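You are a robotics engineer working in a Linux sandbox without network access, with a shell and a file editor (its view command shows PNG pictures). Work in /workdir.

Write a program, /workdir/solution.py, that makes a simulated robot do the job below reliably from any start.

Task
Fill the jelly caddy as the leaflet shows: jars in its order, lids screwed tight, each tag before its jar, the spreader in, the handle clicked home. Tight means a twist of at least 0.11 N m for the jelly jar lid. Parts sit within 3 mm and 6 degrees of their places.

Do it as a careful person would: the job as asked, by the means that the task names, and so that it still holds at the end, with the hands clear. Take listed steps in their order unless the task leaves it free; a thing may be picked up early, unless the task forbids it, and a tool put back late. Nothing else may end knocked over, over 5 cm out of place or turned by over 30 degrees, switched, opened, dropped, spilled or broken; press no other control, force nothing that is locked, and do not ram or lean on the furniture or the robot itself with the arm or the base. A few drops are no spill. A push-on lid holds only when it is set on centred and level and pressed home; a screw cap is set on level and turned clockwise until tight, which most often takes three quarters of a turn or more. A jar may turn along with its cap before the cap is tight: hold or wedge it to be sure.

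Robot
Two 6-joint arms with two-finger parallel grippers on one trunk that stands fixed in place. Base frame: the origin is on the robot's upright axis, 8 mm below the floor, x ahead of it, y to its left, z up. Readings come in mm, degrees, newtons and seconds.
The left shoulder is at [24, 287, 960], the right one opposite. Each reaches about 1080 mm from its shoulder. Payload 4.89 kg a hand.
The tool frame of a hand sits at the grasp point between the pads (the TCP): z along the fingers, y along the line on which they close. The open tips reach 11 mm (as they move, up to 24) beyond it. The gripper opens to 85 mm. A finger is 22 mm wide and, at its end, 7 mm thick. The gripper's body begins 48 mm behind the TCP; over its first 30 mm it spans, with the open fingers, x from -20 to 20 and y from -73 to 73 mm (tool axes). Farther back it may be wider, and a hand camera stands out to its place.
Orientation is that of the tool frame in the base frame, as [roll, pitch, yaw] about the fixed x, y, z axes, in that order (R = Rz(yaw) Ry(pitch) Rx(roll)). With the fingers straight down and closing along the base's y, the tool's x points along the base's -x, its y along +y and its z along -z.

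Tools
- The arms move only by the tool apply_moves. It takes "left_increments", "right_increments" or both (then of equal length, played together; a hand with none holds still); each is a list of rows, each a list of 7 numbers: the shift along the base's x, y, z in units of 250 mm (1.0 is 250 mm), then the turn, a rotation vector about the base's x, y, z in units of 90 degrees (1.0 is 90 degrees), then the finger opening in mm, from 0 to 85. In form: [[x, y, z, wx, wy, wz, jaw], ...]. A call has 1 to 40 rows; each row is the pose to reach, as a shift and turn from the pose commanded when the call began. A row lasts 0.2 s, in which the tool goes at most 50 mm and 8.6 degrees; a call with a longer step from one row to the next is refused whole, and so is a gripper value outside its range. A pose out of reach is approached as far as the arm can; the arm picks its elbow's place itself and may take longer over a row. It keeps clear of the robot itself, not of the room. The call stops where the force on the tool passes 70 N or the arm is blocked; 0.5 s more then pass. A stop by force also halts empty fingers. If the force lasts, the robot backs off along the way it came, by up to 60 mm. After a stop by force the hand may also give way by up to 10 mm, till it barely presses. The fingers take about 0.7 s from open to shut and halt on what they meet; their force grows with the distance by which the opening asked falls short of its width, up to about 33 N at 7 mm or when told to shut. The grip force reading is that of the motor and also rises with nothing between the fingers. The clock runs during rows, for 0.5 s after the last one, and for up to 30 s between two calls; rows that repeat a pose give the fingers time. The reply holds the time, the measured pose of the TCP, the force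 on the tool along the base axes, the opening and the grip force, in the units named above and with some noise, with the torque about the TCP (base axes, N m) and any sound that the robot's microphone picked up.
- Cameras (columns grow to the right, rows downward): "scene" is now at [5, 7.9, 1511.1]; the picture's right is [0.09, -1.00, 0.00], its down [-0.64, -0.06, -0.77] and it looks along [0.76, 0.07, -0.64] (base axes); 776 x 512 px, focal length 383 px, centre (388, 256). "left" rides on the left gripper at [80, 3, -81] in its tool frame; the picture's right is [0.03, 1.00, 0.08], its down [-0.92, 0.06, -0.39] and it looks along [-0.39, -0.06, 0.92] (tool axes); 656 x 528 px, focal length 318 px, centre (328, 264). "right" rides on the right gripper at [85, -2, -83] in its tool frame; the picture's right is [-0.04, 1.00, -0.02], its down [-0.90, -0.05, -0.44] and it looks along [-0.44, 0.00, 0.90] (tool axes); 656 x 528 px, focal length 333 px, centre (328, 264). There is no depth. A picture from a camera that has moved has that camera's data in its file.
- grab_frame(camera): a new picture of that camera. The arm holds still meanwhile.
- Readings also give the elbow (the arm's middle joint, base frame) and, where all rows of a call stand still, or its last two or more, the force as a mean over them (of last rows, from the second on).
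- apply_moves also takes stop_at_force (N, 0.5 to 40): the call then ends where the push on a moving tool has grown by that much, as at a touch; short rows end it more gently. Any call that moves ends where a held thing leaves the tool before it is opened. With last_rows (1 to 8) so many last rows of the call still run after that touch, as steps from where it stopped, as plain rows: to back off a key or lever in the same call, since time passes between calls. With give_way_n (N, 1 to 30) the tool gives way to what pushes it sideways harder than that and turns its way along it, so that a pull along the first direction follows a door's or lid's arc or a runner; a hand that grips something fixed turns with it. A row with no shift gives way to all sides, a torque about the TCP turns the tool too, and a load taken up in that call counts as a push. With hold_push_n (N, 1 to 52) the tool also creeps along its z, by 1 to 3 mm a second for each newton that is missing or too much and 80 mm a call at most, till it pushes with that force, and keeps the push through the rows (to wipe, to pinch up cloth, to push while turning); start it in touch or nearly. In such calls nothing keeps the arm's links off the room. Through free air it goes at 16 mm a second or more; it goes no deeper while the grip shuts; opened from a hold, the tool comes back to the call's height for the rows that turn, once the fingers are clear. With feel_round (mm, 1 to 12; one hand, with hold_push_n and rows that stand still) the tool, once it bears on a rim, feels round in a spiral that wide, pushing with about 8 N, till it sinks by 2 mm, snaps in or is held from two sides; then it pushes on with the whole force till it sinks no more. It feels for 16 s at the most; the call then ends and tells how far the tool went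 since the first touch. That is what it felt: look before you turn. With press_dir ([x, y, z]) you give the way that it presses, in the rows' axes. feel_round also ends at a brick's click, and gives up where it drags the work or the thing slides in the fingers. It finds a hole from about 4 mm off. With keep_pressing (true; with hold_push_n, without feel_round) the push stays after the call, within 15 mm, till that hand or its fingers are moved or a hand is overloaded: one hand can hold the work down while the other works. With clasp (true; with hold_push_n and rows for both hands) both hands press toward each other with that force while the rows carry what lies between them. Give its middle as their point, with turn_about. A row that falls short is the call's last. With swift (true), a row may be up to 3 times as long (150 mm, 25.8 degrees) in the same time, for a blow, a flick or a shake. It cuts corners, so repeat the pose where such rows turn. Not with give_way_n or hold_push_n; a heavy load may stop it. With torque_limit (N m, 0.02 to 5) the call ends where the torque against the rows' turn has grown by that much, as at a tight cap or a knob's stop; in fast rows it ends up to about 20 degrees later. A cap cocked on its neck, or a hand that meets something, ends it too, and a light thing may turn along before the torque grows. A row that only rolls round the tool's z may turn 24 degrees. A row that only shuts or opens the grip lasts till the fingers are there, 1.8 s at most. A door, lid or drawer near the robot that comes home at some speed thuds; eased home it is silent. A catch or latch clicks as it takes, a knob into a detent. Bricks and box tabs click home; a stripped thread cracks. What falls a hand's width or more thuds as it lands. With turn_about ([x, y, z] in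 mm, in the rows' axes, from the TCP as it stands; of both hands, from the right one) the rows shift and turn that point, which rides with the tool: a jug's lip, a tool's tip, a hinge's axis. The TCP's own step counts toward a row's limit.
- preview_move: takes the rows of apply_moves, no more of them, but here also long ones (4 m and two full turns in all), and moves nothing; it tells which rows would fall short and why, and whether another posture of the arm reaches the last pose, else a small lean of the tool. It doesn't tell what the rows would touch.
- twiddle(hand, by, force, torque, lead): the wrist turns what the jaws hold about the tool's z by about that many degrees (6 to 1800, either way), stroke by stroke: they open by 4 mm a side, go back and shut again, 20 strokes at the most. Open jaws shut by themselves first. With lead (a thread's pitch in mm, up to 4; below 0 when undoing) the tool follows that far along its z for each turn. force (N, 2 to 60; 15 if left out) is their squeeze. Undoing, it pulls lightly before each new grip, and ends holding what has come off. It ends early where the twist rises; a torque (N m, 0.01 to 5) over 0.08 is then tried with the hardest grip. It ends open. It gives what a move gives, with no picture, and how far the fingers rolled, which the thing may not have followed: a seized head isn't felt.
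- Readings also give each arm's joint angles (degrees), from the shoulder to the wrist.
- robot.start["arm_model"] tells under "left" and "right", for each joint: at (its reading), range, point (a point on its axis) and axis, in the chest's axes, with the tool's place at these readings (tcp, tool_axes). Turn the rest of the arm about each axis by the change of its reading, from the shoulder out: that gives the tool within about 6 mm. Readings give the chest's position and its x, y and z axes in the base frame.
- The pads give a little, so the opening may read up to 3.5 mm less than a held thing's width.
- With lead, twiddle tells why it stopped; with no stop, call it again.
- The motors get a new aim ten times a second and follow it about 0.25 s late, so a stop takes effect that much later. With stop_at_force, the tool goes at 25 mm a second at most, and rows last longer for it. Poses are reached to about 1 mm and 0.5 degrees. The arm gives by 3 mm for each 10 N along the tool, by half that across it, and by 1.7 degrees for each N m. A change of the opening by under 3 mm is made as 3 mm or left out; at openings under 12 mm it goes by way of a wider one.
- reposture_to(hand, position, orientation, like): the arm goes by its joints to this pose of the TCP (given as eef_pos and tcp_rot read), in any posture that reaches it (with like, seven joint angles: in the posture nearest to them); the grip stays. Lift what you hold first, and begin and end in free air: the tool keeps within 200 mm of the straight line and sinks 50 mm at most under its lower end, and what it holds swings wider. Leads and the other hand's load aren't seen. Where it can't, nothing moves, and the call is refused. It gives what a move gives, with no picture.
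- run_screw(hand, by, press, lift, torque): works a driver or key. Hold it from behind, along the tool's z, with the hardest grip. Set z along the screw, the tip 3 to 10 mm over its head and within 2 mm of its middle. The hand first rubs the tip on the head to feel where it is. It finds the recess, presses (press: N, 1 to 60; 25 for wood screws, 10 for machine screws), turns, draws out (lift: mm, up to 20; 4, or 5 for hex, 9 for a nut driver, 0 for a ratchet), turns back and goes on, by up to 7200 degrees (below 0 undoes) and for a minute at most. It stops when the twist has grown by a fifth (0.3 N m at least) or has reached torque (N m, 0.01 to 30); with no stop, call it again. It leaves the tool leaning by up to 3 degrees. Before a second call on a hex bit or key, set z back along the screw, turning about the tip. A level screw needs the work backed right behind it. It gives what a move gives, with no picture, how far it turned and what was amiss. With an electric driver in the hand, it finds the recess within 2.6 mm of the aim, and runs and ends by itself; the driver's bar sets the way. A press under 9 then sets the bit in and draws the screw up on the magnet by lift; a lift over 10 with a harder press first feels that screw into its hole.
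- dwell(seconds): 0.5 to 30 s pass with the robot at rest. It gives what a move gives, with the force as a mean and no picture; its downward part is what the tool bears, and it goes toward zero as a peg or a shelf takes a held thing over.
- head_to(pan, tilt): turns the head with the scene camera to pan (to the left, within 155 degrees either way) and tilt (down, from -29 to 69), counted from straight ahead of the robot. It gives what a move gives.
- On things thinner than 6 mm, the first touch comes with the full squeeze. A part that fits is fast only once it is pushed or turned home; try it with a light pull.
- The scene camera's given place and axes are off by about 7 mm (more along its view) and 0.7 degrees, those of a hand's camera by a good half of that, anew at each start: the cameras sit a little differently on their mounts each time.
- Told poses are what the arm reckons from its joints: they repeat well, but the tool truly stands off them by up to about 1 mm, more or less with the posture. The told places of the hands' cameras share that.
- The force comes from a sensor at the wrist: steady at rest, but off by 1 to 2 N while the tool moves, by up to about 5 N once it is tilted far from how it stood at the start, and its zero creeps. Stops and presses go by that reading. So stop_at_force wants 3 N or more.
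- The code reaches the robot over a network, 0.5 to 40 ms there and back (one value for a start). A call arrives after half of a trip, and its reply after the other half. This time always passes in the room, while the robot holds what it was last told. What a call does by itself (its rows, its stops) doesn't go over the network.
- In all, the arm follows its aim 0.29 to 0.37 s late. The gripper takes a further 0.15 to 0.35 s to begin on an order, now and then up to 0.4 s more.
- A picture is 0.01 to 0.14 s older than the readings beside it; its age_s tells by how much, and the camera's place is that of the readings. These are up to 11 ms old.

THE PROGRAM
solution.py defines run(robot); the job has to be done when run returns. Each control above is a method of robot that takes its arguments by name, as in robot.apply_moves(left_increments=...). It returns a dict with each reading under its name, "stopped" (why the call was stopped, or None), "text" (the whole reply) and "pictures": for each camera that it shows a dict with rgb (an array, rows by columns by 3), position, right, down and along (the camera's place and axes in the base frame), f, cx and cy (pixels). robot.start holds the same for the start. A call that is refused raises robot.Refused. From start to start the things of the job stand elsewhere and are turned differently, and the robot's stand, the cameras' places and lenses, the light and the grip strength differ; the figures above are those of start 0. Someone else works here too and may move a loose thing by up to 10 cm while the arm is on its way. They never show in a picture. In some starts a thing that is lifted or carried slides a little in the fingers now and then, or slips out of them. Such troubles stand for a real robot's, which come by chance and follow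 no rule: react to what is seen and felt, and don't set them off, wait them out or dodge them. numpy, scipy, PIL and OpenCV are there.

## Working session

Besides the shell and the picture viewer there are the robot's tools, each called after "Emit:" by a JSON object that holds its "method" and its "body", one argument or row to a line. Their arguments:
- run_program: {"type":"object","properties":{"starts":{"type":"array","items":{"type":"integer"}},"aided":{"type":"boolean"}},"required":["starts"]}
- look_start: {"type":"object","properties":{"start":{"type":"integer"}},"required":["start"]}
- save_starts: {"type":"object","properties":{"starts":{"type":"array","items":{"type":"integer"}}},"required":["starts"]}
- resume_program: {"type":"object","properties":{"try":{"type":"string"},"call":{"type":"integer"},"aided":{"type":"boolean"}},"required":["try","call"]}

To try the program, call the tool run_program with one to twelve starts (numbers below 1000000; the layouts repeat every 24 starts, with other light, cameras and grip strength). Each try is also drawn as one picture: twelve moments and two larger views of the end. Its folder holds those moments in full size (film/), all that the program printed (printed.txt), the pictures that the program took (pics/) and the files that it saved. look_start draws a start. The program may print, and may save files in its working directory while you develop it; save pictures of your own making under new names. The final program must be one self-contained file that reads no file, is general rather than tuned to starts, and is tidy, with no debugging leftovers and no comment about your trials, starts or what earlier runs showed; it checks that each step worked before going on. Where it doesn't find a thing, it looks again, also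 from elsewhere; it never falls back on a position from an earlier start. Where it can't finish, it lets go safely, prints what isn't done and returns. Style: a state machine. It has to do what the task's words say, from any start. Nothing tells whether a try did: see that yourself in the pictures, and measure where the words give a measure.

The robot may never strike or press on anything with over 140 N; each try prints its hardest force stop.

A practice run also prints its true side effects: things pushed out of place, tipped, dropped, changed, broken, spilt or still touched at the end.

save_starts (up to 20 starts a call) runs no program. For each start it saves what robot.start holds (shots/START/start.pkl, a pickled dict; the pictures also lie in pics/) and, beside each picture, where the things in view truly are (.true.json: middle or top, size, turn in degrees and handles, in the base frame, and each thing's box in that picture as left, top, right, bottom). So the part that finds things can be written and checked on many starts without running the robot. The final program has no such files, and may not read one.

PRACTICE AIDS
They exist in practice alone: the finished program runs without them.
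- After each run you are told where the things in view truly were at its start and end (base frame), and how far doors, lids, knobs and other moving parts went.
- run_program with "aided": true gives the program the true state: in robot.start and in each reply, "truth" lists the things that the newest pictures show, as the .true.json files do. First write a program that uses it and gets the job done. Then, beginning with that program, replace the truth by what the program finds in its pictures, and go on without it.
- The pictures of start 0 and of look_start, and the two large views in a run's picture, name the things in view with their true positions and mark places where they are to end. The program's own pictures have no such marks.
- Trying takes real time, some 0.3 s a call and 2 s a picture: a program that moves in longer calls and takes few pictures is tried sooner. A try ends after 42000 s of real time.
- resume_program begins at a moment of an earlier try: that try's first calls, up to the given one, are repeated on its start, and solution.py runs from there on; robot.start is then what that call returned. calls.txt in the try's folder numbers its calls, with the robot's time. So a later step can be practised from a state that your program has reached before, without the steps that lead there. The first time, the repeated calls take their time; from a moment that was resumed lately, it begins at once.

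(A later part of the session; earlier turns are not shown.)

```bash
cd /workdir && cat src/30_vision.py src/35_calibration.py src/40_search.py
```

```text
# ---------------------------------------------------------------- pictures

OPPONENT = np.array([[0.35, 0.35, 0.35], [0.71, -0.71, 0.0], [0.41, 0.41, -0.82]], np.float32)


class View:
    """One picture with its camera.

    mount corrects the told camera pose and is shared by all views of that camera; hands are
    the poses and solids of the grippers that may be in the picture.
    """

    def __init__(self, picture, mount, hands=()):
        self.rgb = cv2.GaussianBlur(picture["rgb"].astype(np.float32), (0, 0), 0.6)
        pixels = self.rgb[::4, ::4].reshape(-1, 3)
        light = pixels.min(axis=1)
        self.grey = np.median(chroma(pixels[light >= np.median(light)]), axis=0)
        self.told = np.eye(4)
        axes = np.array([picture["right"], picture["down"], picture["along"]]).T
        self.told[:3, :3] = Rotation.from_matrix(axes).as_matrix()
        self.told[:3, 3] = picture["position"]
        self.focal = picture["f"]
        self.centre = np.array([picture["cx"], picture["cy"]]) - 0.5
        self.size = np.array(self.rgb.shape[1::-1])
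        self.mount, self.hands = mount, hands

    @property
    def pose(self):
        return self.told @ self.mount

    @property
    def eye(self):
        return self.pose[:3, 3]

    def project(self, points, pose=None):
        pose = self.pose if pose is None else pose
        local = (points - pose[:3, 3]) @ pose[:3, :3]
        return self.centre + self.focal * local[..., :2] / np.maximum(local[..., 2:], 5.0)

    def inside(self, pixels, border=3):
        return ((pixels > border) & (pixels < self.size - 1 - border)).all(axis=-1)

    def sees(self, points, others=(), grow=1.0):
        """Which points lie in the picture, hidden neither by the fingers nor by other things."""
        seen, eye = self.inside(self.project(points)), self.eye
        for tool, solids in self.hands:
            local, local_eye = carry(inverse(tool), points), carry(inverse(tool), eye)
            for solid in solids:
                seen[seen] = ~solid.hides(local[seen], local_eye, grow)
        sight = unit(points - eye)
        for other in others:
            passing = np.linalg.norm(np.cross(sight, other.middle - eye), axis=1)
            near = seen & (passing < 1.1 * other.shape.radius + 3)
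            if near.any():
                seen[near] = ~other.hides(points[near], eye, grow)
        return seen

    def colours(self, points):
        return sample(self.rgb, self.project(points))

    def tints(self, points):
        return chroma(self.colours(points)) - self.grey


def chroma(rgb):
    return np.log(rgb + 12) @ OPPONENT[1:].T


def sample(image, pixels):
    """The image's values at an array of pixel positions."""
    flat = pixels.reshape(-1, 2).astype(np.float32)
    padded = np.resize(flat, (len(flat) // 1024 + 1, 1024, 2))
    values = cv2.remap(image, padded, None, cv2.INTER_LINEAR, borderMode=cv2.BORDER_REPLICATE)
    channels = image.shape[2:]
    return values.reshape(-1, *channels)[:len(flat)].reshape(*pixels.shape[:-1], *channels)


class Trace:
    """The contrast across a thing's edges in one view, to a reach (pixels) on either side."""

    STEP = 0.5

    def __init__(self, thing, view, reach, others=(), grow=1.0):
        shape, others = thing.shape, [other for other in others if other is not thing]
        chosen = shape.shown(thing.inward(view.eye))
        chosen[chosen] = view.sees(thing.outward(shape.points[chosen]), others, grow)
        self.view, self.local = view, shape.points[chosen]
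        self.points = thing.outward(self.local)
        self.pixels = view.project(self.points)
        along = view.project(thing.outward(self.local + 0.1 * shape.tangents[chosen])) - self.pixels
        depth = (self.points - view.eye) @ view.pose[:3, 2]
        self.weight = np.minimum(np.linalg.norm(along, axis=1) * depth / (0.07 * view.focal), 1)
        along = unit(along)
        self.across = along[:, ::-1] * [-1, 1]
        count = int(reach / self.STEP)
        self.offsets = np.arange(-count, count + 1) * self.STEP
        wide = np.arange(-count - 2, count + 3)[:, None] * self.STEP
        lines = self.pixels[:, None] + wide * self.across[:, None]
        colour = sum(sample(view.rgb, lines + k * along[:, None]) for k in (-1.3, 0, 1.3)) / 3
        change = (colour[:, 4:] - colour[:, :-4]) @ OPPONENT.T
        change[shape.dark[chosen, None] & (change[..., 0] < 0)] = 0
        light = gaussian_filter1d(colour.max(axis=2), 12, axis=1, mode="nearest")[:, 2:-2]
        self.contrast = np.linalg.norm(change, axis=2) / (light + 25)

    def slopes(self, frame):
        """Pixels that each point moves across its edge for a unit of each twist in a frame."""
        local = carry(inverse(frame), self.points)
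        moved = [self.view.project(carry(frame @ twist(step), local)) for step in np.eye(6) * 0.01]
        return ((np.array(moved) - self.pixels) * self.across).sum(axis=2).T * 100

    def peaks(self, spread):
        """The offset of the likeliest edge at each point, and how clear it is (0 to 1)."""
        before, here, after = self.contrast[:, :-2], self.contrast[:, 1:-1], self.contrast[:, 2:]
        nearness = np.exp(-0.5 * (self.offsets[1:-1] / spread) ** 2)
        merit = np.sqrt(here) * nearness * ((here >= before) & (here > after))
        best = np.arange(len(here)), merit.argmax(axis=1)
        bend = np.minimum(before[best] - 2 * here[best] + after[best], -1e-9)
        fine = np.clip(0.5 * (before[best] - after[best]) / bend, -0.5, 0.5) * self.STEP
        return self.offsets[1:-1][best[1]] + fine, clarity(here[best]) * (merit[best] > 0)


def clarity(contrast):
    return contrast ** 2 / (contrast ** 2 + 0.06 ** 2)


def best_step(traces, frame, scope):
    """Search the twists within a scope for the one that lays most edges on contrast."""
    slopes = np.concatenate([trace.slopes(frame) for trace in traces]) / Trace.STEP
    merit = np.concatenate([trace.weight[:, None] * trace.contrast / (trace.contrast + 0.12)
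                            for trace in traces])
    thin = len(merit) // 500 + 1
    slopes, merit = slopes[::thin], np.pad(merit[::thin], ((0, 0), (1, 1)))
    rows, last = np.arange(len(merit)), merit.shape[1] - 1
    dice = np.random.default_rng(0)
    steps = np.r_[np.zeros((1, 6)), dice.uniform(-1, 1, (3000, 6))]
    width = 0.8 * len(steps) ** (-1 / np.count_nonzero(scope))
    span = np.sqrt(((slopes * scope) ** 2).sum(axis=1).mean())
    for _ in range(7):
        slack = 0.5 * width * span
        soft = gaussian_filter1d(maximum_filter1d(merit, int(slack) * 2 + 1), max(slack / 2, 0.5))
        columns = np.clip(np.rint((steps * scope) @ slopes.T + last / 2), 0, last).astype(int)
        scores = soft[rows, columns].mean(axis=1) * (1 - 0.02 * (steps ** 2).sum(axis=1))
        elite = steps[np.argsort(-scores)[:25]]
        steps = np.r_[elite, np.repeat(elite, 40, axis=0) + dice.normal(0, width, (1000, 6))]
        steps, width = np.clip(steps, -1, 1) * (scope > 0), width * 0.62
    return elite[0] * scope


def fit(thing, views, scope, others=(), frame=None, grow=1.0):
    """Lay a thing's edges on the pictures, and tell what share of them is borne out.

    scope bounds the shifts and turns, in a frame that is upright at the thing unless given.
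    """
    scope = np.array(scope, float)
    frame = shift(*thing.middle) if frame is None else frame
    nearest = min(np.linalg.norm(view.eye - thing.middle) for view in views)
    travel = np.linalg.norm(scope[:3]) + np.radians(scope[3:].max()) * thing.shape.radius
    reach = np.clip(travel * views[0].focal / nearest, 4, 70)
    traces = [Trace(part, view, reach, others, grow)
              for part in (thing, *thing.guests) for view in views]
    if sum(len(trace.points) for trace in traces) < 15:
        return 0.0
    step, start = best_step(traces, frame, scope), inverse(frame) @ thing.pose
    stiffness = np.diag(1 / np.maximum(scope, 1e-3) ** 2)
    for spread in (2.0, 1.4, 1.0, 1.0):
        thing.move_to(frame @ twist(step) @ start)
        traces = [Trace(thing, view, 4, others, grow) for view in views]
        slopes = np.concatenate([trace.slopes(frame @ shift(*step[:3])) for trace in traces])
        offsets, clear = np.concatenate([trace.peaks(spread) for trace in traces], axis=1)
        weight, change = np.concatenate([trace.weight for trace in traces]), np.zeros(6)
        for _ in range(6):
            trust = weight * clear / (1 + ((offsets - slopes @ change) / (0.4 * spread)) ** 2)
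            change = np.linalg.solve((slopes.T * trust) @ slopes + stiffness,
                                     (slopes.T * trust) @ offsets - stiffness @ step)
        step = step + change
    thing.move_to(frame @ twist(step) @ start)
    borne = clear * np.exp(-0.5 * (offsets - slopes @ change) ** 2)
    return float(weight @ borne / (weight.sum() + 5))


class Calibration:
    """Finds how the hand cameras sit, and the caddy's pose and scale, from views of the caddy."""

    # For each camera: the mount's shift and turn, its arm's offset, the bleed of edges (pixels).
    SPREAD = np.array([6, 6, 6, 0.6, 0.6, 0.6, 0.4, 0.4, 0.4, 0.3])

    def __init__(self, caddy, mounts):
        self.caddy, self.mounts = caddy, mounts
        self.values = np.r_[caddy.pose[:3, 3], yaw_of(caddy.pose), 100 * caddy.scale,
                            np.zeros(len(mounts) * len(self.SPREAD))]

    def apply(self, values):
        self.caddy.pose, self.caddy.scale = shift(*values[:3]) @ turn(z=values[3]), values[4] / 100
        cameras = values[5:].reshape(len(self.mounts), -1)
        for mount, camera in zip(self.mounts, cameras):
            mount[:] = twist(camera)
        return cameras

    def errors(self, values, matches):
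        cameras = self.apply(values)
        errors = []
        for trace, offsets, clear in matches:
            camera = next(c for c, mount in zip(cameras, self.mounts) if mount is trace.view.mount)
            moved = trace.view.project(self.caddy.outward(trace.local) + camera[6:9]) - trace.pixels
            errors.append(clear * ((moved * trace.across).sum(axis=1) + camera[9] - offsets))
        errors = np.concatenate(errors)
        return np.r_[errors / (1 + (errors / 0.4) ** 2) ** 0.25, (cameras / self.SPREAD).ravel(),
                     (self.caddy.scale - 1) / 0.03]

    def solve(self, traces):
        matches = [(trace, *trace.peaks(1.5)) for trace in traces]
        self.values = least_squares(self.errors, self.values, args=(matches,), x_scale="jac",
                                    ftol=1e-5).x
        self.apply(self.values)

    def run(self, views):
        """Tells which of the views agree with the outcome."""
        traces = []
        for view in views:
            guess = self.caddy.at(self.caddy.pose)
            if fit(guess, [view], (22, 22, 16, 0.7, 0.7, 2)) > 0.35:
                traces.append(Trace(guess, view, 4))
                self.solve(traces)
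        for _ in range(3):
            self.solve([Trace(self.caddy, trace.view, 4) for trace in traces])
        return [fit(self.caddy.at(self.caddy.pose), [view], (0.05, 0.05, 0, 0, 0, 0)) for view in views]


# ---------------------------------------------------------------- finding things

PLAIN = 0.06  # a face is plain if its colour varies by less


class Plan:
    """The edges that several views agree on in a level plane, over an area (low, high)."""

    def __init__(self, views, area, z, cell, known):
        self.low, self.cell = np.array(area[0], float), cell
        size = np.ceil((area[1] - self.low) / cell / 4).astype(int) * 4
        cells = np.moveaxis(np.indices(size), 0, 2) * cell + self.low
        points = np.dstack([cells, np.full(size, z)])
        total, count = np.zeros(size, complex), np.zeros(size)
        for view in views:
            seen = view.sees(points[2::4, 2::4].reshape(-1, 3), known, grow=3)
            seen = np.kron(seen.reshape(size // 4), np.ones((4, 4)))
            colour = cv2.GaussianBlur(view.colours(points), (0, 0), 0.7)
            along_x, along_y = np.gradient(chroma(colour), axis=(0, 1))
            doubled = ((along_x + 1j * along_y) ** 2).sum(axis=2)
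            total += seen * doubled / (np.abs(doubled) + 0.04 ** 2)
            count += seen
        self.field = (total / (count + 1.5)).astype(np.complex64)

    def match(self, points, tangents):
        """How well an outline fits with its origin at each cell."""
        cells = np.rint(points[:, :2] / self.cell).astype(int)
        half = np.abs(cells).max(axis=0)
        kernel = np.zeros(2 * half + 1, np.complex64)
        np.add.at(kernel, tuple((cells + half).T), -(tangents[:, 0] + 1j * tangents[:, 1]) ** 2)
        return sum(cv2.filter2D(part(self.field), -1, part(kernel), borderType=cv2.BORDER_CONSTANT)
                   for part in (np.real, np.imag)) / len(points)


def candidates(thing, views, area, level, count, known):
    """The likeliest poses of a thing, by its edges at a level.

    The thing is given over the origin, resting as it is looked for.
    """
    shape = thing.shape
    points, tangents = thing.outward(shape.points), shape.tangents @ thing.pose[:3, :3].T
    chosen = (shape.shown(thing.inward(1e4 * UP)) & (np.abs(points[:, 2] - level) < 4)
              & (np.abs(tangents[:, 2]) < 0.3))
    points, tangents = points[chosen], tangents[chosen]
    plan = Plan(views, area, level, 3.0 if shape.radius > 60 else 2.0, known)
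    round_outline = np.ptp(np.linalg.norm(points[:, :2], axis=1)) < 1
    best, yaws = np.full(plan.field.shape, -1.0), np.zeros(plan.field.shape)
    for yaw in np.arange(0, 180, 180 if round_outline else 100 * plan.cell / shape.radius):
        score = plan.match(carry(turn(z=yaw), points), carry(turn(z=yaw), tangents))
        yaws[score > best] = yaw
        best = np.maximum(best, score)
    peaks = np.argwhere(best == cv2.dilate(best, np.ones((13, 13))))
    peaks = peaks[np.argsort(-best[tuple(peaks.T)])[:count]]
    return [shift(*(plan.low + plan.cell * peak)) @ turn(z=yaws[tuple(peak)]) @ thing.pose
            for peak in peaks if best[tuple(peak)] > min(0.5 * best.max(), 0.14)]


def stray_edges(view, known):
    """A picture's edges as doubled directions, without those of the known things."""
    down, right = np.gradient(np.log(view.rgb + 25) @ OPPONENT.T, axis=(0, 1))
    doubled = ((right + 1j * down) ** 2).sum(axis=2)
    free = np.ones(doubled.shape, np.uint8)
    for thing in known:
        trace = Trace(thing, view, 1, known)
        dashes = trace.pixels[:, None] + trace.across[:, None, ::-1] * [[3, -3], [-3, 3]]
        cv2.polylines(free, list(np.rint(dashes).astype(np.int32)), False, 0, 3)
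        if thing.kind == "leaflet":
            pixels = view.project(thing.skin)
            pixels = pixels[view.inside(pixels, -20)].astype(np.int32)
            if len(pixels) > 2:
                cv2.fillConvexPoly(free, cv2.convexHull(pixels), 0)
    doubled *= free / (np.abs(doubled) + 0.04 ** 2)
    return np.dstack([doubled.real, doubled.imag]).astype(np.float32)


def busy_spots(points, edges, known, count):
    """Those of some points round which stray edges show from all sides."""
    levels = []
    for view, image in edges.items():
        amount = cv2.GaussianBlur(np.linalg.norm(image, axis=2), (0, 0), 9)
        levels.append(np.where(view.sees(points, known, 5), sample(amount, view.project(points)), -1))
    seen = np.array(levels) >= 0
    merit = (np.log(np.abs(levels) + 0.01) * seen).sum(axis=0) - 5
    merit /= seen.sum(axis=0) + 1
    for _ in range(count):
        spot = points[merit.argmax()]
        merit[np.linalg.norm(points - spot, axis=1) < 35] = -np.inf
        yield spot


def tumbled_poses(thing, spot, edges, floor):
    """The poses about a spot, in any attitude, that lay a thing best on the stray edges.

    floor tells the height of what lies under some points.
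    """
    cells = np.moveaxis(np.indices((241, 241))[::-1], 0, 2) - 120
    heights = floor((cells + spot[:2]).reshape(-1, 2)).reshape(241, 241).astype(np.float32)
    heights = cv2.erode(heights, np.ones((3, 3)))
    shape, dice = thing.shape, np.random.default_rng(0)
    chosen = dice.choice(np.flatnonzero(shape.sharp), 70, replace=False)
    local = (shape.points[chosen] - shape.middle) * thing.scale
    turns = Rotation.from_quat(dice.normal(size=(12000, 4)))
    places = spot + dice.normal(0, shape.radius / 3.5, (len(turns), 3))
    for blur, keep in ((4, 400), (4, 300), (3, 200), (3, 100), (2, 60), (1.5, 30), (1, 30)):
        axes = turns.as_matrix().transpose(0, 2, 1)
        offsets = local @ axes
        under = sample(heights, (offsets + places[:, None] - spot + 120)[..., :2])
        places[:, 2] = np.maximum(places[:, 2], (under - offsets[..., 2]).max(axis=1) - 1)
        points, scores = offsets + places[:, None], 0
        for view, image in edges.items():
            sight = axes @ unit(view.eye - spot)
            shown = np.maximum(sight @ shape.first[chosen].T, sight @ shape.second[chosen].T) > 0
            flat = view.project(spot + np.eye(3)) - view.project(spot)
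            along = ((axes @ flat @ [1, 1j]) @ shape.tangents[chosen].T) ** 2
            found = sample(cv2.GaussianBlur(image, (0, 0), blur), view.project(points)) @ [1, -1j]
            match = -(found * along).real / (np.abs(along) + 0.05)
            scores += (shown * np.tanh(match * blur)).sum(axis=1) / (shown.sum(axis=1) + 5)
        elite = np.argsort(-scores)[:keep]
        poses = [twist(np.r_[places[k], turns[k].as_rotvec(degrees=True)]) for k in elite[::8]]
        elite = np.repeat(elite, 4000 // keep)
        noise = dice.normal(0, 0.7 * blur, (len(elite), 6)) * dice.uniform(0, 1.4, (len(elite), 1))
        places = places[elite] + noise[:, :3]
        turns = turns[elite] * Rotation.from_rotvec(noise[:, 3:] / shape.gyration)
    return [pose @ shift(*(-shape.middle * thing.scale)) for pose in poses]


def unevenness(thing, points, normal, views, others):
    """How much the colour varies over some points of one of a thing's faces."""
    points, normal, spreads = thing.outward(points), thing.pose[:3, :3] @ normal, []
    for view in views:
        seen = view.sees(points, [other for other in others if other is not thing])
        if unit(view.eye - thing.middle) @ normal > 0.25 and seen.mean() > 0.6:
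            colours = np.log(view.colours(points[seen]) + 25) @ OPPONENT.T
            ramps = np.c_[view.project(points[seen]), np.ones(len(colours))]
            colours -= ramps @ np.linalg.lstsq(ramps, colours, rcond=None)[0]
            spreads.append(np.linalg.norm(colours.std(axis=0)))
    return spreads


def upside_down(thing, views, others):
    """Whether a tag's lettering or a lid's plain top is at the end that is taken for its foot."""
    def mean_over(*faces):
        spreads = sum((unevenness(thing, *face, views, others) for face in faces), [])
        return np.median(spreads) if spreads else PLAIN

    if thing.kind == "tag":
        bands = [np.mgrid[-14:15:2, 0:1, z:z + 8].reshape(3, -1).T for z in (4, TAG_TOP - 11)]
        sides = np.array([(0, 1, 0), (0, -1, 0)])
        foot, top = (mean_over(*((band + side * TAG_THICKNESS / 2, side) for side in sides))
                     for band in bands)
        return foot > top
    if thing.kind == "lid":
        disc = np.concatenate([polygon(radius, 30) for radius in (9, 13, 16)])
        return mean_over((at_height(disc, LID_TOP), UP)) > mean_over((at_height(disc, 0), -UP))
    return False


def tint_of(thing, views, others):
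    """The colour of a thing's sides."""
    body = thing.shape.solids[0]
    skin = body.skin(4)
    normals = body.planes[body.heights(skin).argmax(axis=1), :3]
    points = thing.outward(0.8 * skin + 0.2 * body.corners.mean(axis=0))
    others = [other for other in others if other is not thing]
    tints = [np.zeros((1, 2))]
    for view in views:
        facing = (unit(thing.inward(view.eye) - skin) * normals)[:, :2].sum(axis=1) > 0.3
        tints.append(view.tints(points)[facing & view.sees(points, others)])
    return np.median(np.concatenate(tints), axis=0)


def hue_of(tint):
    """An angle that rises from blue over violet, red and yellow to green."""
    return (np.degrees(np.arctan2(tint[..., 1], tint[..., 0])) + 135) % 360


def flavours_of(tints, flavours=tuple(HUES)):
    """Share flavours out among as many colours; None if the colours don't suit them."""
    if len(tints) != len(flavours):
        return None
    hues = hue_of(np.reshape(tints, (-1, 2)))
    off = np.sort(hues) - [HUES[flavour] for flavour in flavours]
    if (np.abs(off) > 70).any() or (np.diff(np.sort(hues)) < 6).any():
        return None
    return [flavours[rank] for rank in hues.argsort().argsort()]


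def read_row(leaflet, view, row):
    """The flavours of a row of five parts that is drawn on the leaflet."""
    shifts = at_height(np.mgrid[-8:9, -8:9].reshape(2, -1).T, 0)
    points = leaflet.outward(carry(LEAFLET_FACE, shifts[:, None] + row))
    if not view.sees(points.reshape(-1, 3)).all():
        return None
    paper = np.median(view.tints(leaflet.outward(carry(LEAFLET_FACE, row - [0, 45, 0]))), axis=0)
    patch = at_height(rectangle(2, 1.2), 0) @ (leaflet.pose @ LEAFLET_FACE)[:3, :3].T
    tints = np.mean([view.tints(points + step) for step in patch], axis=0) - paper
    return flavours_of(max(tints, key=lambda five: np.linalg.det(np.cov(five.T))))
```

```bash
cd /workdir && cat src/45_bench.py src/50_arm.py
```

```text
# ---------------------------------------------------------------- what stands where

WORK_AREA = np.array([(430, -850), (1270, 850)])
USUAL_TABLE_HEIGHT = 730.0
GOOD_FIT, SURE_FIT = 0.45, 0.68


def best_of(thing, poses, views, scopes, others=()):
    """Fit a thing from several poses and leave it at the best; tells how good that is."""
    outcomes = [(0.0, thing.pose)]
    for pose in poses:
        thing.move_to(pose)
        support = [fit(thing, views, scope, others) for scope in scopes][-1]
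        outcomes.append((support, thing.pose))
    support, pose = max(outcomes, key=lambda outcome: outcome[0])
    thing.move_to(pose)
    return support


def closest_views(thing, views, count=6):
    views = sorted(views, key=lambda view: (not view.sees(thing.middle[None])[0],
                                            np.linalg.norm(view.eye - thing.middle)))
    return views[:count]


@dataclass(eq=False)
class Seat:
    """A part's place in the caddy."""

    kind: str
    spot: tuple
    flavour: str
    fastened: bool
    turned: float = 0.0  # how far a lid has been screwed on

    def __str__(self):
        return f"the {self.flavour} {self.kind}".replace("  ", " ")

    def takes(self, thing):
        return thing.kind == self.kind and thing.flavour in ("", self.flavour)


class Bench:
    """What is known of the table and the things on it."""

    def __init__(self, caddy, leaflet):
        self.caddy, self.leaflet = caddy, leaflet
        self.table, self.scale = caddy.pose[2, 3], caddy.scale
        self.things = [caddy, leaflet]
        self.stocked = False  # whether the whole kit has been seen once
        self.clutter = np.zeros((0, 3))
        self.ground = np.zeros((0, 2))  # spots that have borne a thing

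    def all(self, *kinds):
        return [thing for thing in self.things if thing.kind in kinds]

    def missing(self):
        return [kind for kind in KINDS if len(self.all(kind)) < KINDS[kind].count]

    def remove(self, thing):
        self.things = [other for other in self.things if other is not thing]
        for host in self.things:
            host.guests = [guest for guest in host.guests if guest is not thing]

    def add(self, thing):
        self.remove(thing)
        for host in self.all("caddy", "holder"):
            if host.distance(at_height(thing.pose[None, :2, 3], self.table + 5))[0] < 0:
                host.guests.append(thing)
        self.things.append(thing)

    def occupant(self, seat):
        """The right part, if it stands in a seat."""
        for thing in filter(seat.takes, self.caddy.guests):
            off = self.caddy.inward(thing.pose[:3, 3]) - seat.spot
            if np.hypot(*off[:2]) < 3 and off[2] < 7 and lean_of(thing.pose) < 8:
                return thing
        return None

    def track(self, thing, views, scope):
        """Bring a thing's pose up to date; tells whether it is still about where it was."""
        before = thing.pose
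        if fit(thing, closest_views(thing, views), scope, self.things) > GOOD_FIT:
            return True
        thing.move_to(before)
        return False

    def confirm(self, thing, views):
        """Tells whether a thing is seen where it is thought to be."""
        pose = thing.pose
        seen = self.track(thing, views, (2, 2, 2, 0.5, 0.5, 1))
        thing.move_to(pose)
        return seen

    def take_stock(self, views):
        """Check all known things against views of the whole table, and search for the rest."""
        if not self.track(self.caddy, views, (6, 6, 0, 0, 0, 2)):
            self.find_caddy(views)
        for thing in self.all(*KINDS.keys() - {"caddy", "leaflet"}):
            if not (self.confirm(thing, views) if thing in self.caddy.guests
                    else self.track(thing, views, (4, 4, 0, 0, 0, 4))):
                self.remove(thing)
        for kind in self.missing():
            guesses = self.in_sockets(kind, views) + self.on_table(kind, views)
            if self.stocked and kind == "handle":
                guesses += self.on_table(kind, views, -93) + self.on_table(kind, views, 93)
            elif self.stocked and kind != "holder":
                guesses += self.fallen(kind, views)
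            self.admit(guesses, views)
        for kind in ("tag", "jar"):
            self.tell_flavours(self.all(kind), views)
        if not self.missing():
            self.stocked = True
            corners = np.concatenate([thing.outward(thing.shape.corners) for thing in self.things])
            self.ground = np.r_[self.ground, corners[corners[:, 2] < self.table + 5, :2]]
            self.find_clutter(views)

    def tell_flavours(self, parts, views):
        new = [part for part in parts if not part.flavour]
        tints = [tint_of(part, closest_views(part, views, 8), self.things) for part in new]
        lacking = [flavour for flavour in HUES if all(part.flavour != flavour for part in parts)]
        for part, flavour in zip(new, flavours_of(tints, lacking) or ()):
            part.flavour = flavour
        for part in new:
            if not part.flavour:
                self.remove(part)

    def find_caddy(self, views):
        sought = self.caddy.at(shift(z=self.table))
        poses = candidates(sought, views, WORK_AREA, self.table + CADDY_TOP * self.scale, 3, [])
        poses += [pose @ turn(z=180) for pose in poses]
        if best_of(self.caddy, poses, views, [(8, 8, 0, 0, 0, 2)], self.caddy.guests) < GOOD_FIT:
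            raise Trouble("the caddy is not to be seen")

    def support(self, guess, views, scope):
        return fit(guess, closest_views(guess, views), scope, self.things,
                   shift(*guess.middle) @ turn(z=yaw_of(guess.pose)))

    def guesses(self, kind, poses, views, scope):
        """Things fitted from some poses, each with how well the views bear it out."""
        things = [Thing(kind, pose, self.scale) for pose in poses]
        return [(self.support(thing, views, scope), thing) for thing in things]

    def in_sockets(self, kind, views):
        holders = self.all("holder") if kind in ("tag", "spreader") else []
        slots = [holder.frame(*slot, HOLDER_FLOOR) for holder in holders for slot in HOLDER_SLOTS]
        seats = [self.caddy.frame(*spot) for spot in KINDS[kind].seats]
        return (self.guesses(kind, slots, views, (3, 3, 0, 2, 2, 3))
                + self.guesses(kind, seats, views, (1, 1, 4 * (kind == "lid"), 0, 0, 1)))

    def on_table(self, kind, views, lean=0.0):
        sought = Thing(kind, shift(z=self.table), self.scale)
        if lean:
            sought.pose = sought.resting(turn(x=lean), self.table)
        level = sought.outward((0, 0, KINDS[kind].level))[2]
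        poses = candidates(sought, views, WORK_AREA, level, 2 * KINDS[kind].count + 5, self.things)
        scope = {"handle": (50, 6, 0, 0, 0, 2), "jar": (5, 5, 0, 0, 0, 30)}
        guesses = self.guesses(kind, poses, views, scope.get(kind, (6, 6, 0, 0, 0, 4)))
        return [(support, guess) for support, guess in guesses if self.clearance(guess) > -3]

    def fallen(self, kind, views):
        """Guesses of a part that may lie anyhow, on the table or on other things."""
        edges = {view: stray_edges(view, self.things) for view in views}
        points = np.concatenate([at_height(self.grid(80), self.table + z) for z in range(3, 95, 10)])
        guesses = []
        for spot in busy_spots(points, edges, self.things, 14):
            sought = Thing(kind, shift(*spot), self.scale)
            near = {view: edges[view] for view in closest_views(sought, views)}
            poses = tumbled_poses(sought, spot, near, self.floor)
            for support, guess in self.guesses(kind, poses, views, (3, 3, 3, 8, 8, 8)):
                if abs(self.clearance(guess)) < 3:
                    guesses.append((support - 0.04, guess))
                    guesses += self.guesses(kind, [self.settled(guess)], views, (2, 2, 0, 0, 0, 3))
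            if any(support > SURE_FIT for support, _ in guesses):
                break
        return [(support, guess) for support, guess in guesses if abs(self.clearance(guess)) < 3]

    def floor(self, spots):
        """The height of the table, the tag holder or the caddy at some spots."""
        heights = np.zeros(len(spots))
        for host, top in product(self.all("caddy", "holder"), (CADDY_FLOOR, HOLDER_TOP, CADDY_TOP)):
            heights[host.distance(at_height(spots, self.table + (top - 1) * self.scale)) < 0] = top
        return self.table + heights * self.scale

    def clearance(self, guess):
        """How far a thing is from touching anything; below zero where it cuts into something."""
        skin = guess.skin
        gaps = [other.distance(skin).min() for other in self.things if other is not self.leaflet]
        return min(skin[:, 2].min() - self.table, *gaps)

    def settled(self, guess):
        """The pose in which a thing lies flat on its lowest face."""
        normals = guess.shape.solids[0].planes[:, :3] @ guess.pose[:3, :3].T
        lowest_face = normals[normals[:, 2].argmin()]
        angle = np.degrees(np.arccos(min(-lowest_face[2], 1)))
        attitude = turn(*(angle * unit(np.cross(UP, lowest_face)))) @ guess.pose
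        return shift(*guess.middle[:2]) @ guess.resting(attitude, self.floor(guess.skin[:, :2]).max())

    def admit(self, guesses, views):
        """Take in the best guesses of a kind of part, as far as any is missing."""
        for support, guess in sorted(guesses, key=lambda pair: -pair[0]):
            rivals = [other for other in self.things if other is not self.caddy]
            if (guess.kind in self.missing() and support > 0.75 * GOOD_FIT
                    and all(other.distance(guess.middle[None])[0] > 0 for other in rivals)
                    and self.support(guess, views, (1, 1, 0, 0, 0, 1)) > GOOD_FIT):
                if self.stocked and upside_down(guess, closest_views(guess, views, 8), self.things):
                    guess.pose = guess.frame(z=2 * guess.shape.middle[2]) @ turn(x=180)
                    self.support(guess, views, (1, 1, 0, 0, 0, 1))
                self.add(guess)

    def grid(self, margin, gap=8):
        """Spots all over the part of the table that is in use."""
        low, high = self.ground.min(axis=0) - margin, self.ground.max(axis=0) + margin
        return np.mgrid[low[0]:high[0]:gap, low[1]:high[1]:gap].reshape(2, -1).T

    def find_clutter(self, views):
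        """Dark things that are no part of the kit: what looks dark from all sides."""
        spots = self.grid(150)
        greys = [np.percentile(view.rgb, 60) for view in views]
        layers = []
        for height in range(15, 150, 10):
            points = at_height(spots, self.table + height)
            seen = np.array([view.sees(points, self.things, 4) for view in views])
            dark = np.array([view.colours(points).max(axis=1) < 0.55 * grey
                             for view, grey in zip(views, greys)])
            layers.append(points[(dark | ~seen).all(axis=0) & (seen.sum(axis=0) > 1)])
            spots = layers[-1][:, :2]
        self.clutter = np.concatenate(layers)


# ---------------------------------------------------------------- one arm

WIDE_OPEN = 85.0
LONGEST_ROW = 48.0, 8.3
STIFFNESS = 2.0  # newtons for each mm that the arm gives
LONGEST_STRETCH, ROLL_LIMIT = 809.0, 168.0
UPPER_ARM, FOREARM, WRIST_OFFSET, WRIST_LINK, TOOL_LENGTH = 425.0, 392.0, 134.0, 100.0, 242.1


class Arm:
    """An arm with its gripper and camera."""

    def __init__(self, robot, side):
        self.robot, self.side = robot, side
        self.sign = 1 if side == "left" else -1
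        start = robot.start
        self.base = np.add(start["chest position"], start["arm_model"][side]["point"][0])
        self.mount = np.eye(4)
        self.heard = set()
        self.note(start)
        self.aim, self.jaw = self.pose, min(self.opening, WIDE_OPEN)
        self.camera = inverse(self.pose) @ View(start["pictures"][side], self.mount).told

    def note(self, reply):
        self.reply = reply
        self.heard.update(sound for sound in ("snap", "click") if sound in reply["text"])
        self.pose = shift(*reply[f"{self.side}_eef_pos"])
        self.pose[:3, :3] = Rotation.from_euler("xyz", reply[f"{self.side}_tcp_rot"],
                                                degrees=True).as_matrix()
        self.opening = reply[f"{self.side}_gripper_width"]
        self.force = np.array(reply[f"{self.side}_wrist_force"])
        self.torque = np.array(reply[f"{self.side}_torque"])

    def wrist(self, pose):
        """For a tool pose: the wrist's three joints from the tool on, as seen from the base."""
        along = pose[:3, 2]
        last = pose[:3, 3] - TOOL_LENGTH * along - self.base
        radius = max(np.hypot(last[0], last[1]), WRIST_OFFSET)
        swing = np.arctan2(last[1], last[0]) + self.sign * np.arcsin(WRIST_OFFSET / radius)
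        cos, sin = np.cos(swing), np.sin(swing)
        link = np.array([-along[2] * cos, -along[2] * sin, along[0] * cos + along[1] * sin])
        middle = last - WRIST_LINK * unit(link)
        return last, middle, middle + self.sign * WRIST_OFFSET * np.array([-sin, cos, 0])

    def posture(self, pose):
        """For a tool pose: the span from shoulder to wrist, the last joint's angle, and the
        sine of the tool's lean out of the arm's plane."""
        last, middle, first = self.wrist(pose)
        x, y, _ = (last - middle) @ pose[:3, :3]
        return (np.linalg.norm(first), np.degrees(np.arctan2(y, -x)),
                abs((first - middle) @ pose[:3, 2]) / WRIST_OFFSET)

    def spine(self, pose):
        """Points along the middle of the wrist and the forearm."""
        last, middle, first = self.wrist(pose)
        span = np.linalg.norm(first)
        ahead = (span ** 2 + UPPER_ARM ** 2 - FOREARM ** 2) / (2 * span)
        above = np.sqrt(max(UPPER_ARM ** 2 - ahead ** 2, 0))
        elbow = ahead * unit(first) + above * unit(np.cross(np.cross(first, UP), first))
        return self.base + np.r_[[last, middle], np.linspace(first, elbow, 5)]

    def reaches(self, pose, spare=0.0):
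        stretch, roll, lean = self.posture(pose)
        return (260 < stretch < LONGEST_STRETCH - spare and abs(roll) < ROLL_LIMIT - spare
                and lean < 0.85)

    def rolled(self, pose, roll):
        """The pose turned about the tool's axis so that the last joint stands at roll."""
        return pose @ turn(z=roll - self.posture(pose)[1])

    def drawn_in(self, pose, spare=0.0):
        """The pose, moved level toward the shoulder as far as the reach demands."""
        inward = unit((self.base - pose[:3, 3]) * [1, 1, 0])
        for _ in range(8):
            excess = self.posture(pose)[0] - LONGEST_STRETCH + spare
            if excess < 0:
                break
            pose = shift(*(inward * (excess + 0.5))) @ pose
        return pose

    def pointing(self, position, yaw=0.0, tilt=0.0):
        """A tool pose with the fingers down, or tilted toward the heading yaw."""
        return shift(*position) @ turn(z=yaw) @ turn(y=180 - tilt)

    def watching(self, point, yaw, tilt, distance):
        """A tool pose from which the camera has a point in view, clear of the fingers."""
        spot = self.camera[:3, 3] + distance * unit(np.array([-0.17, 0, 1]))
        return self.pointing(point, yaw, tilt) @ shift(*-spot)

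    def line(self, start, goal, step):
        """Poses from start to goal, with the wrist turning the way that its joint allows."""
        first, last = self.posture(start)[1], self.posture(goal)[1]
        axis = np.cross(start[:3, 2], goal[:3, 2])
        swing = np.degrees(np.arctan2(np.linalg.norm(axis), start[:3, 2] @ goal[:3, 2]))
        way = goal[:3, 3] - start[:3, 3]
        length = np.linalg.norm(way)
        turning = np.hypot(abs(last - first) + length / 7, swing)
        count = int(max(length / step, turning / 7.5)) + 1
        poses = [start]
        for part in np.arange(1, count + 1) / count:
            pose = turn(*(unit(axis) * swing * part)) @ start
            pose[:3, 3] = start[:3, 3] + way * part
            pose = self.rolled(self.drawn_in(pose), first + (last - first) * part)
            rows = int(np.max(np.divide(apart(poses[-1], pose), LONGEST_ROW))) + 1
            leg = untwist(inverse(poses[-1]) @ pose)
            poses += [poses[-1] @ twist(leg * row / rows) for row in range(1, rows + 1)]
        return poses[1:]

    def play(self, poses, **options):
        """Send poses as rows; tells why the move was stopped, if it was."""
        for first in range(0, len(poses), 40):
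            batch, rows = poses[first:first + 40], []
            for pose in batch:
                rotation = Rotation.from_matrix(pose[:3, :3] @ self.aim[:3, :3].T)
                row = np.r_[(pose - self.aim)[:3, 3] / 250, rotation.as_rotvec(degrees=True) / 90,
                            self.jaw]
                rows.append(row.tolist())
            self.note(self.robot.apply_moves(**{f"{self.side}_increments": rows}, **options))
            self.aim = self.commanded(batch[-1], options.get("hold_push_n", 0))
            if self.reply["stopped"]:
                return self.reply["stopped"]
        return None

    def commanded(self, asked, push):
        """The pose from which the next rows count."""
        error = untwist(inverse(asked) @ self.pose)
        if push and not self.reply["stopped"]:
            return shift(z=-push / STIFFNESS) @ self.pose
        if self.reply["stopped"] or np.abs(error).max() > 4:
            return self.pose
        if np.linalg.norm(self.force) > 6:
            return asked
        return asked @ twist(error * (1.0 if np.abs(error).max() > 1.6 else 0.3))

    def move(self, goal, step=12.0, **options):
        return self.play([*self.line(self.aim, goal, step), self.drawn_in(goal)], **options)

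    def steer(self, goal, step=12.0, **options):
        """Move by as much as the measured pose is off the goal."""
        return self.move(goal @ inverse(self.pose) @ self.aim, step, **options)

    def grip(self, opening):
        self.jaw = opening
        self.play([self.aim])

    def look(self, *beside):
        """A new picture, with the other arms that may show in it."""
        hands = [(self.pose, finger_solids(round(self.opening)))]
        hands += [(arm.pose, finger_solids(round(arm.opening)) + WRIST_SOLIDS) for arm in beside]
        return View(self.robot.grab_frame(camera=self.side)["pictures"][self.side], self.mount, hands)
```

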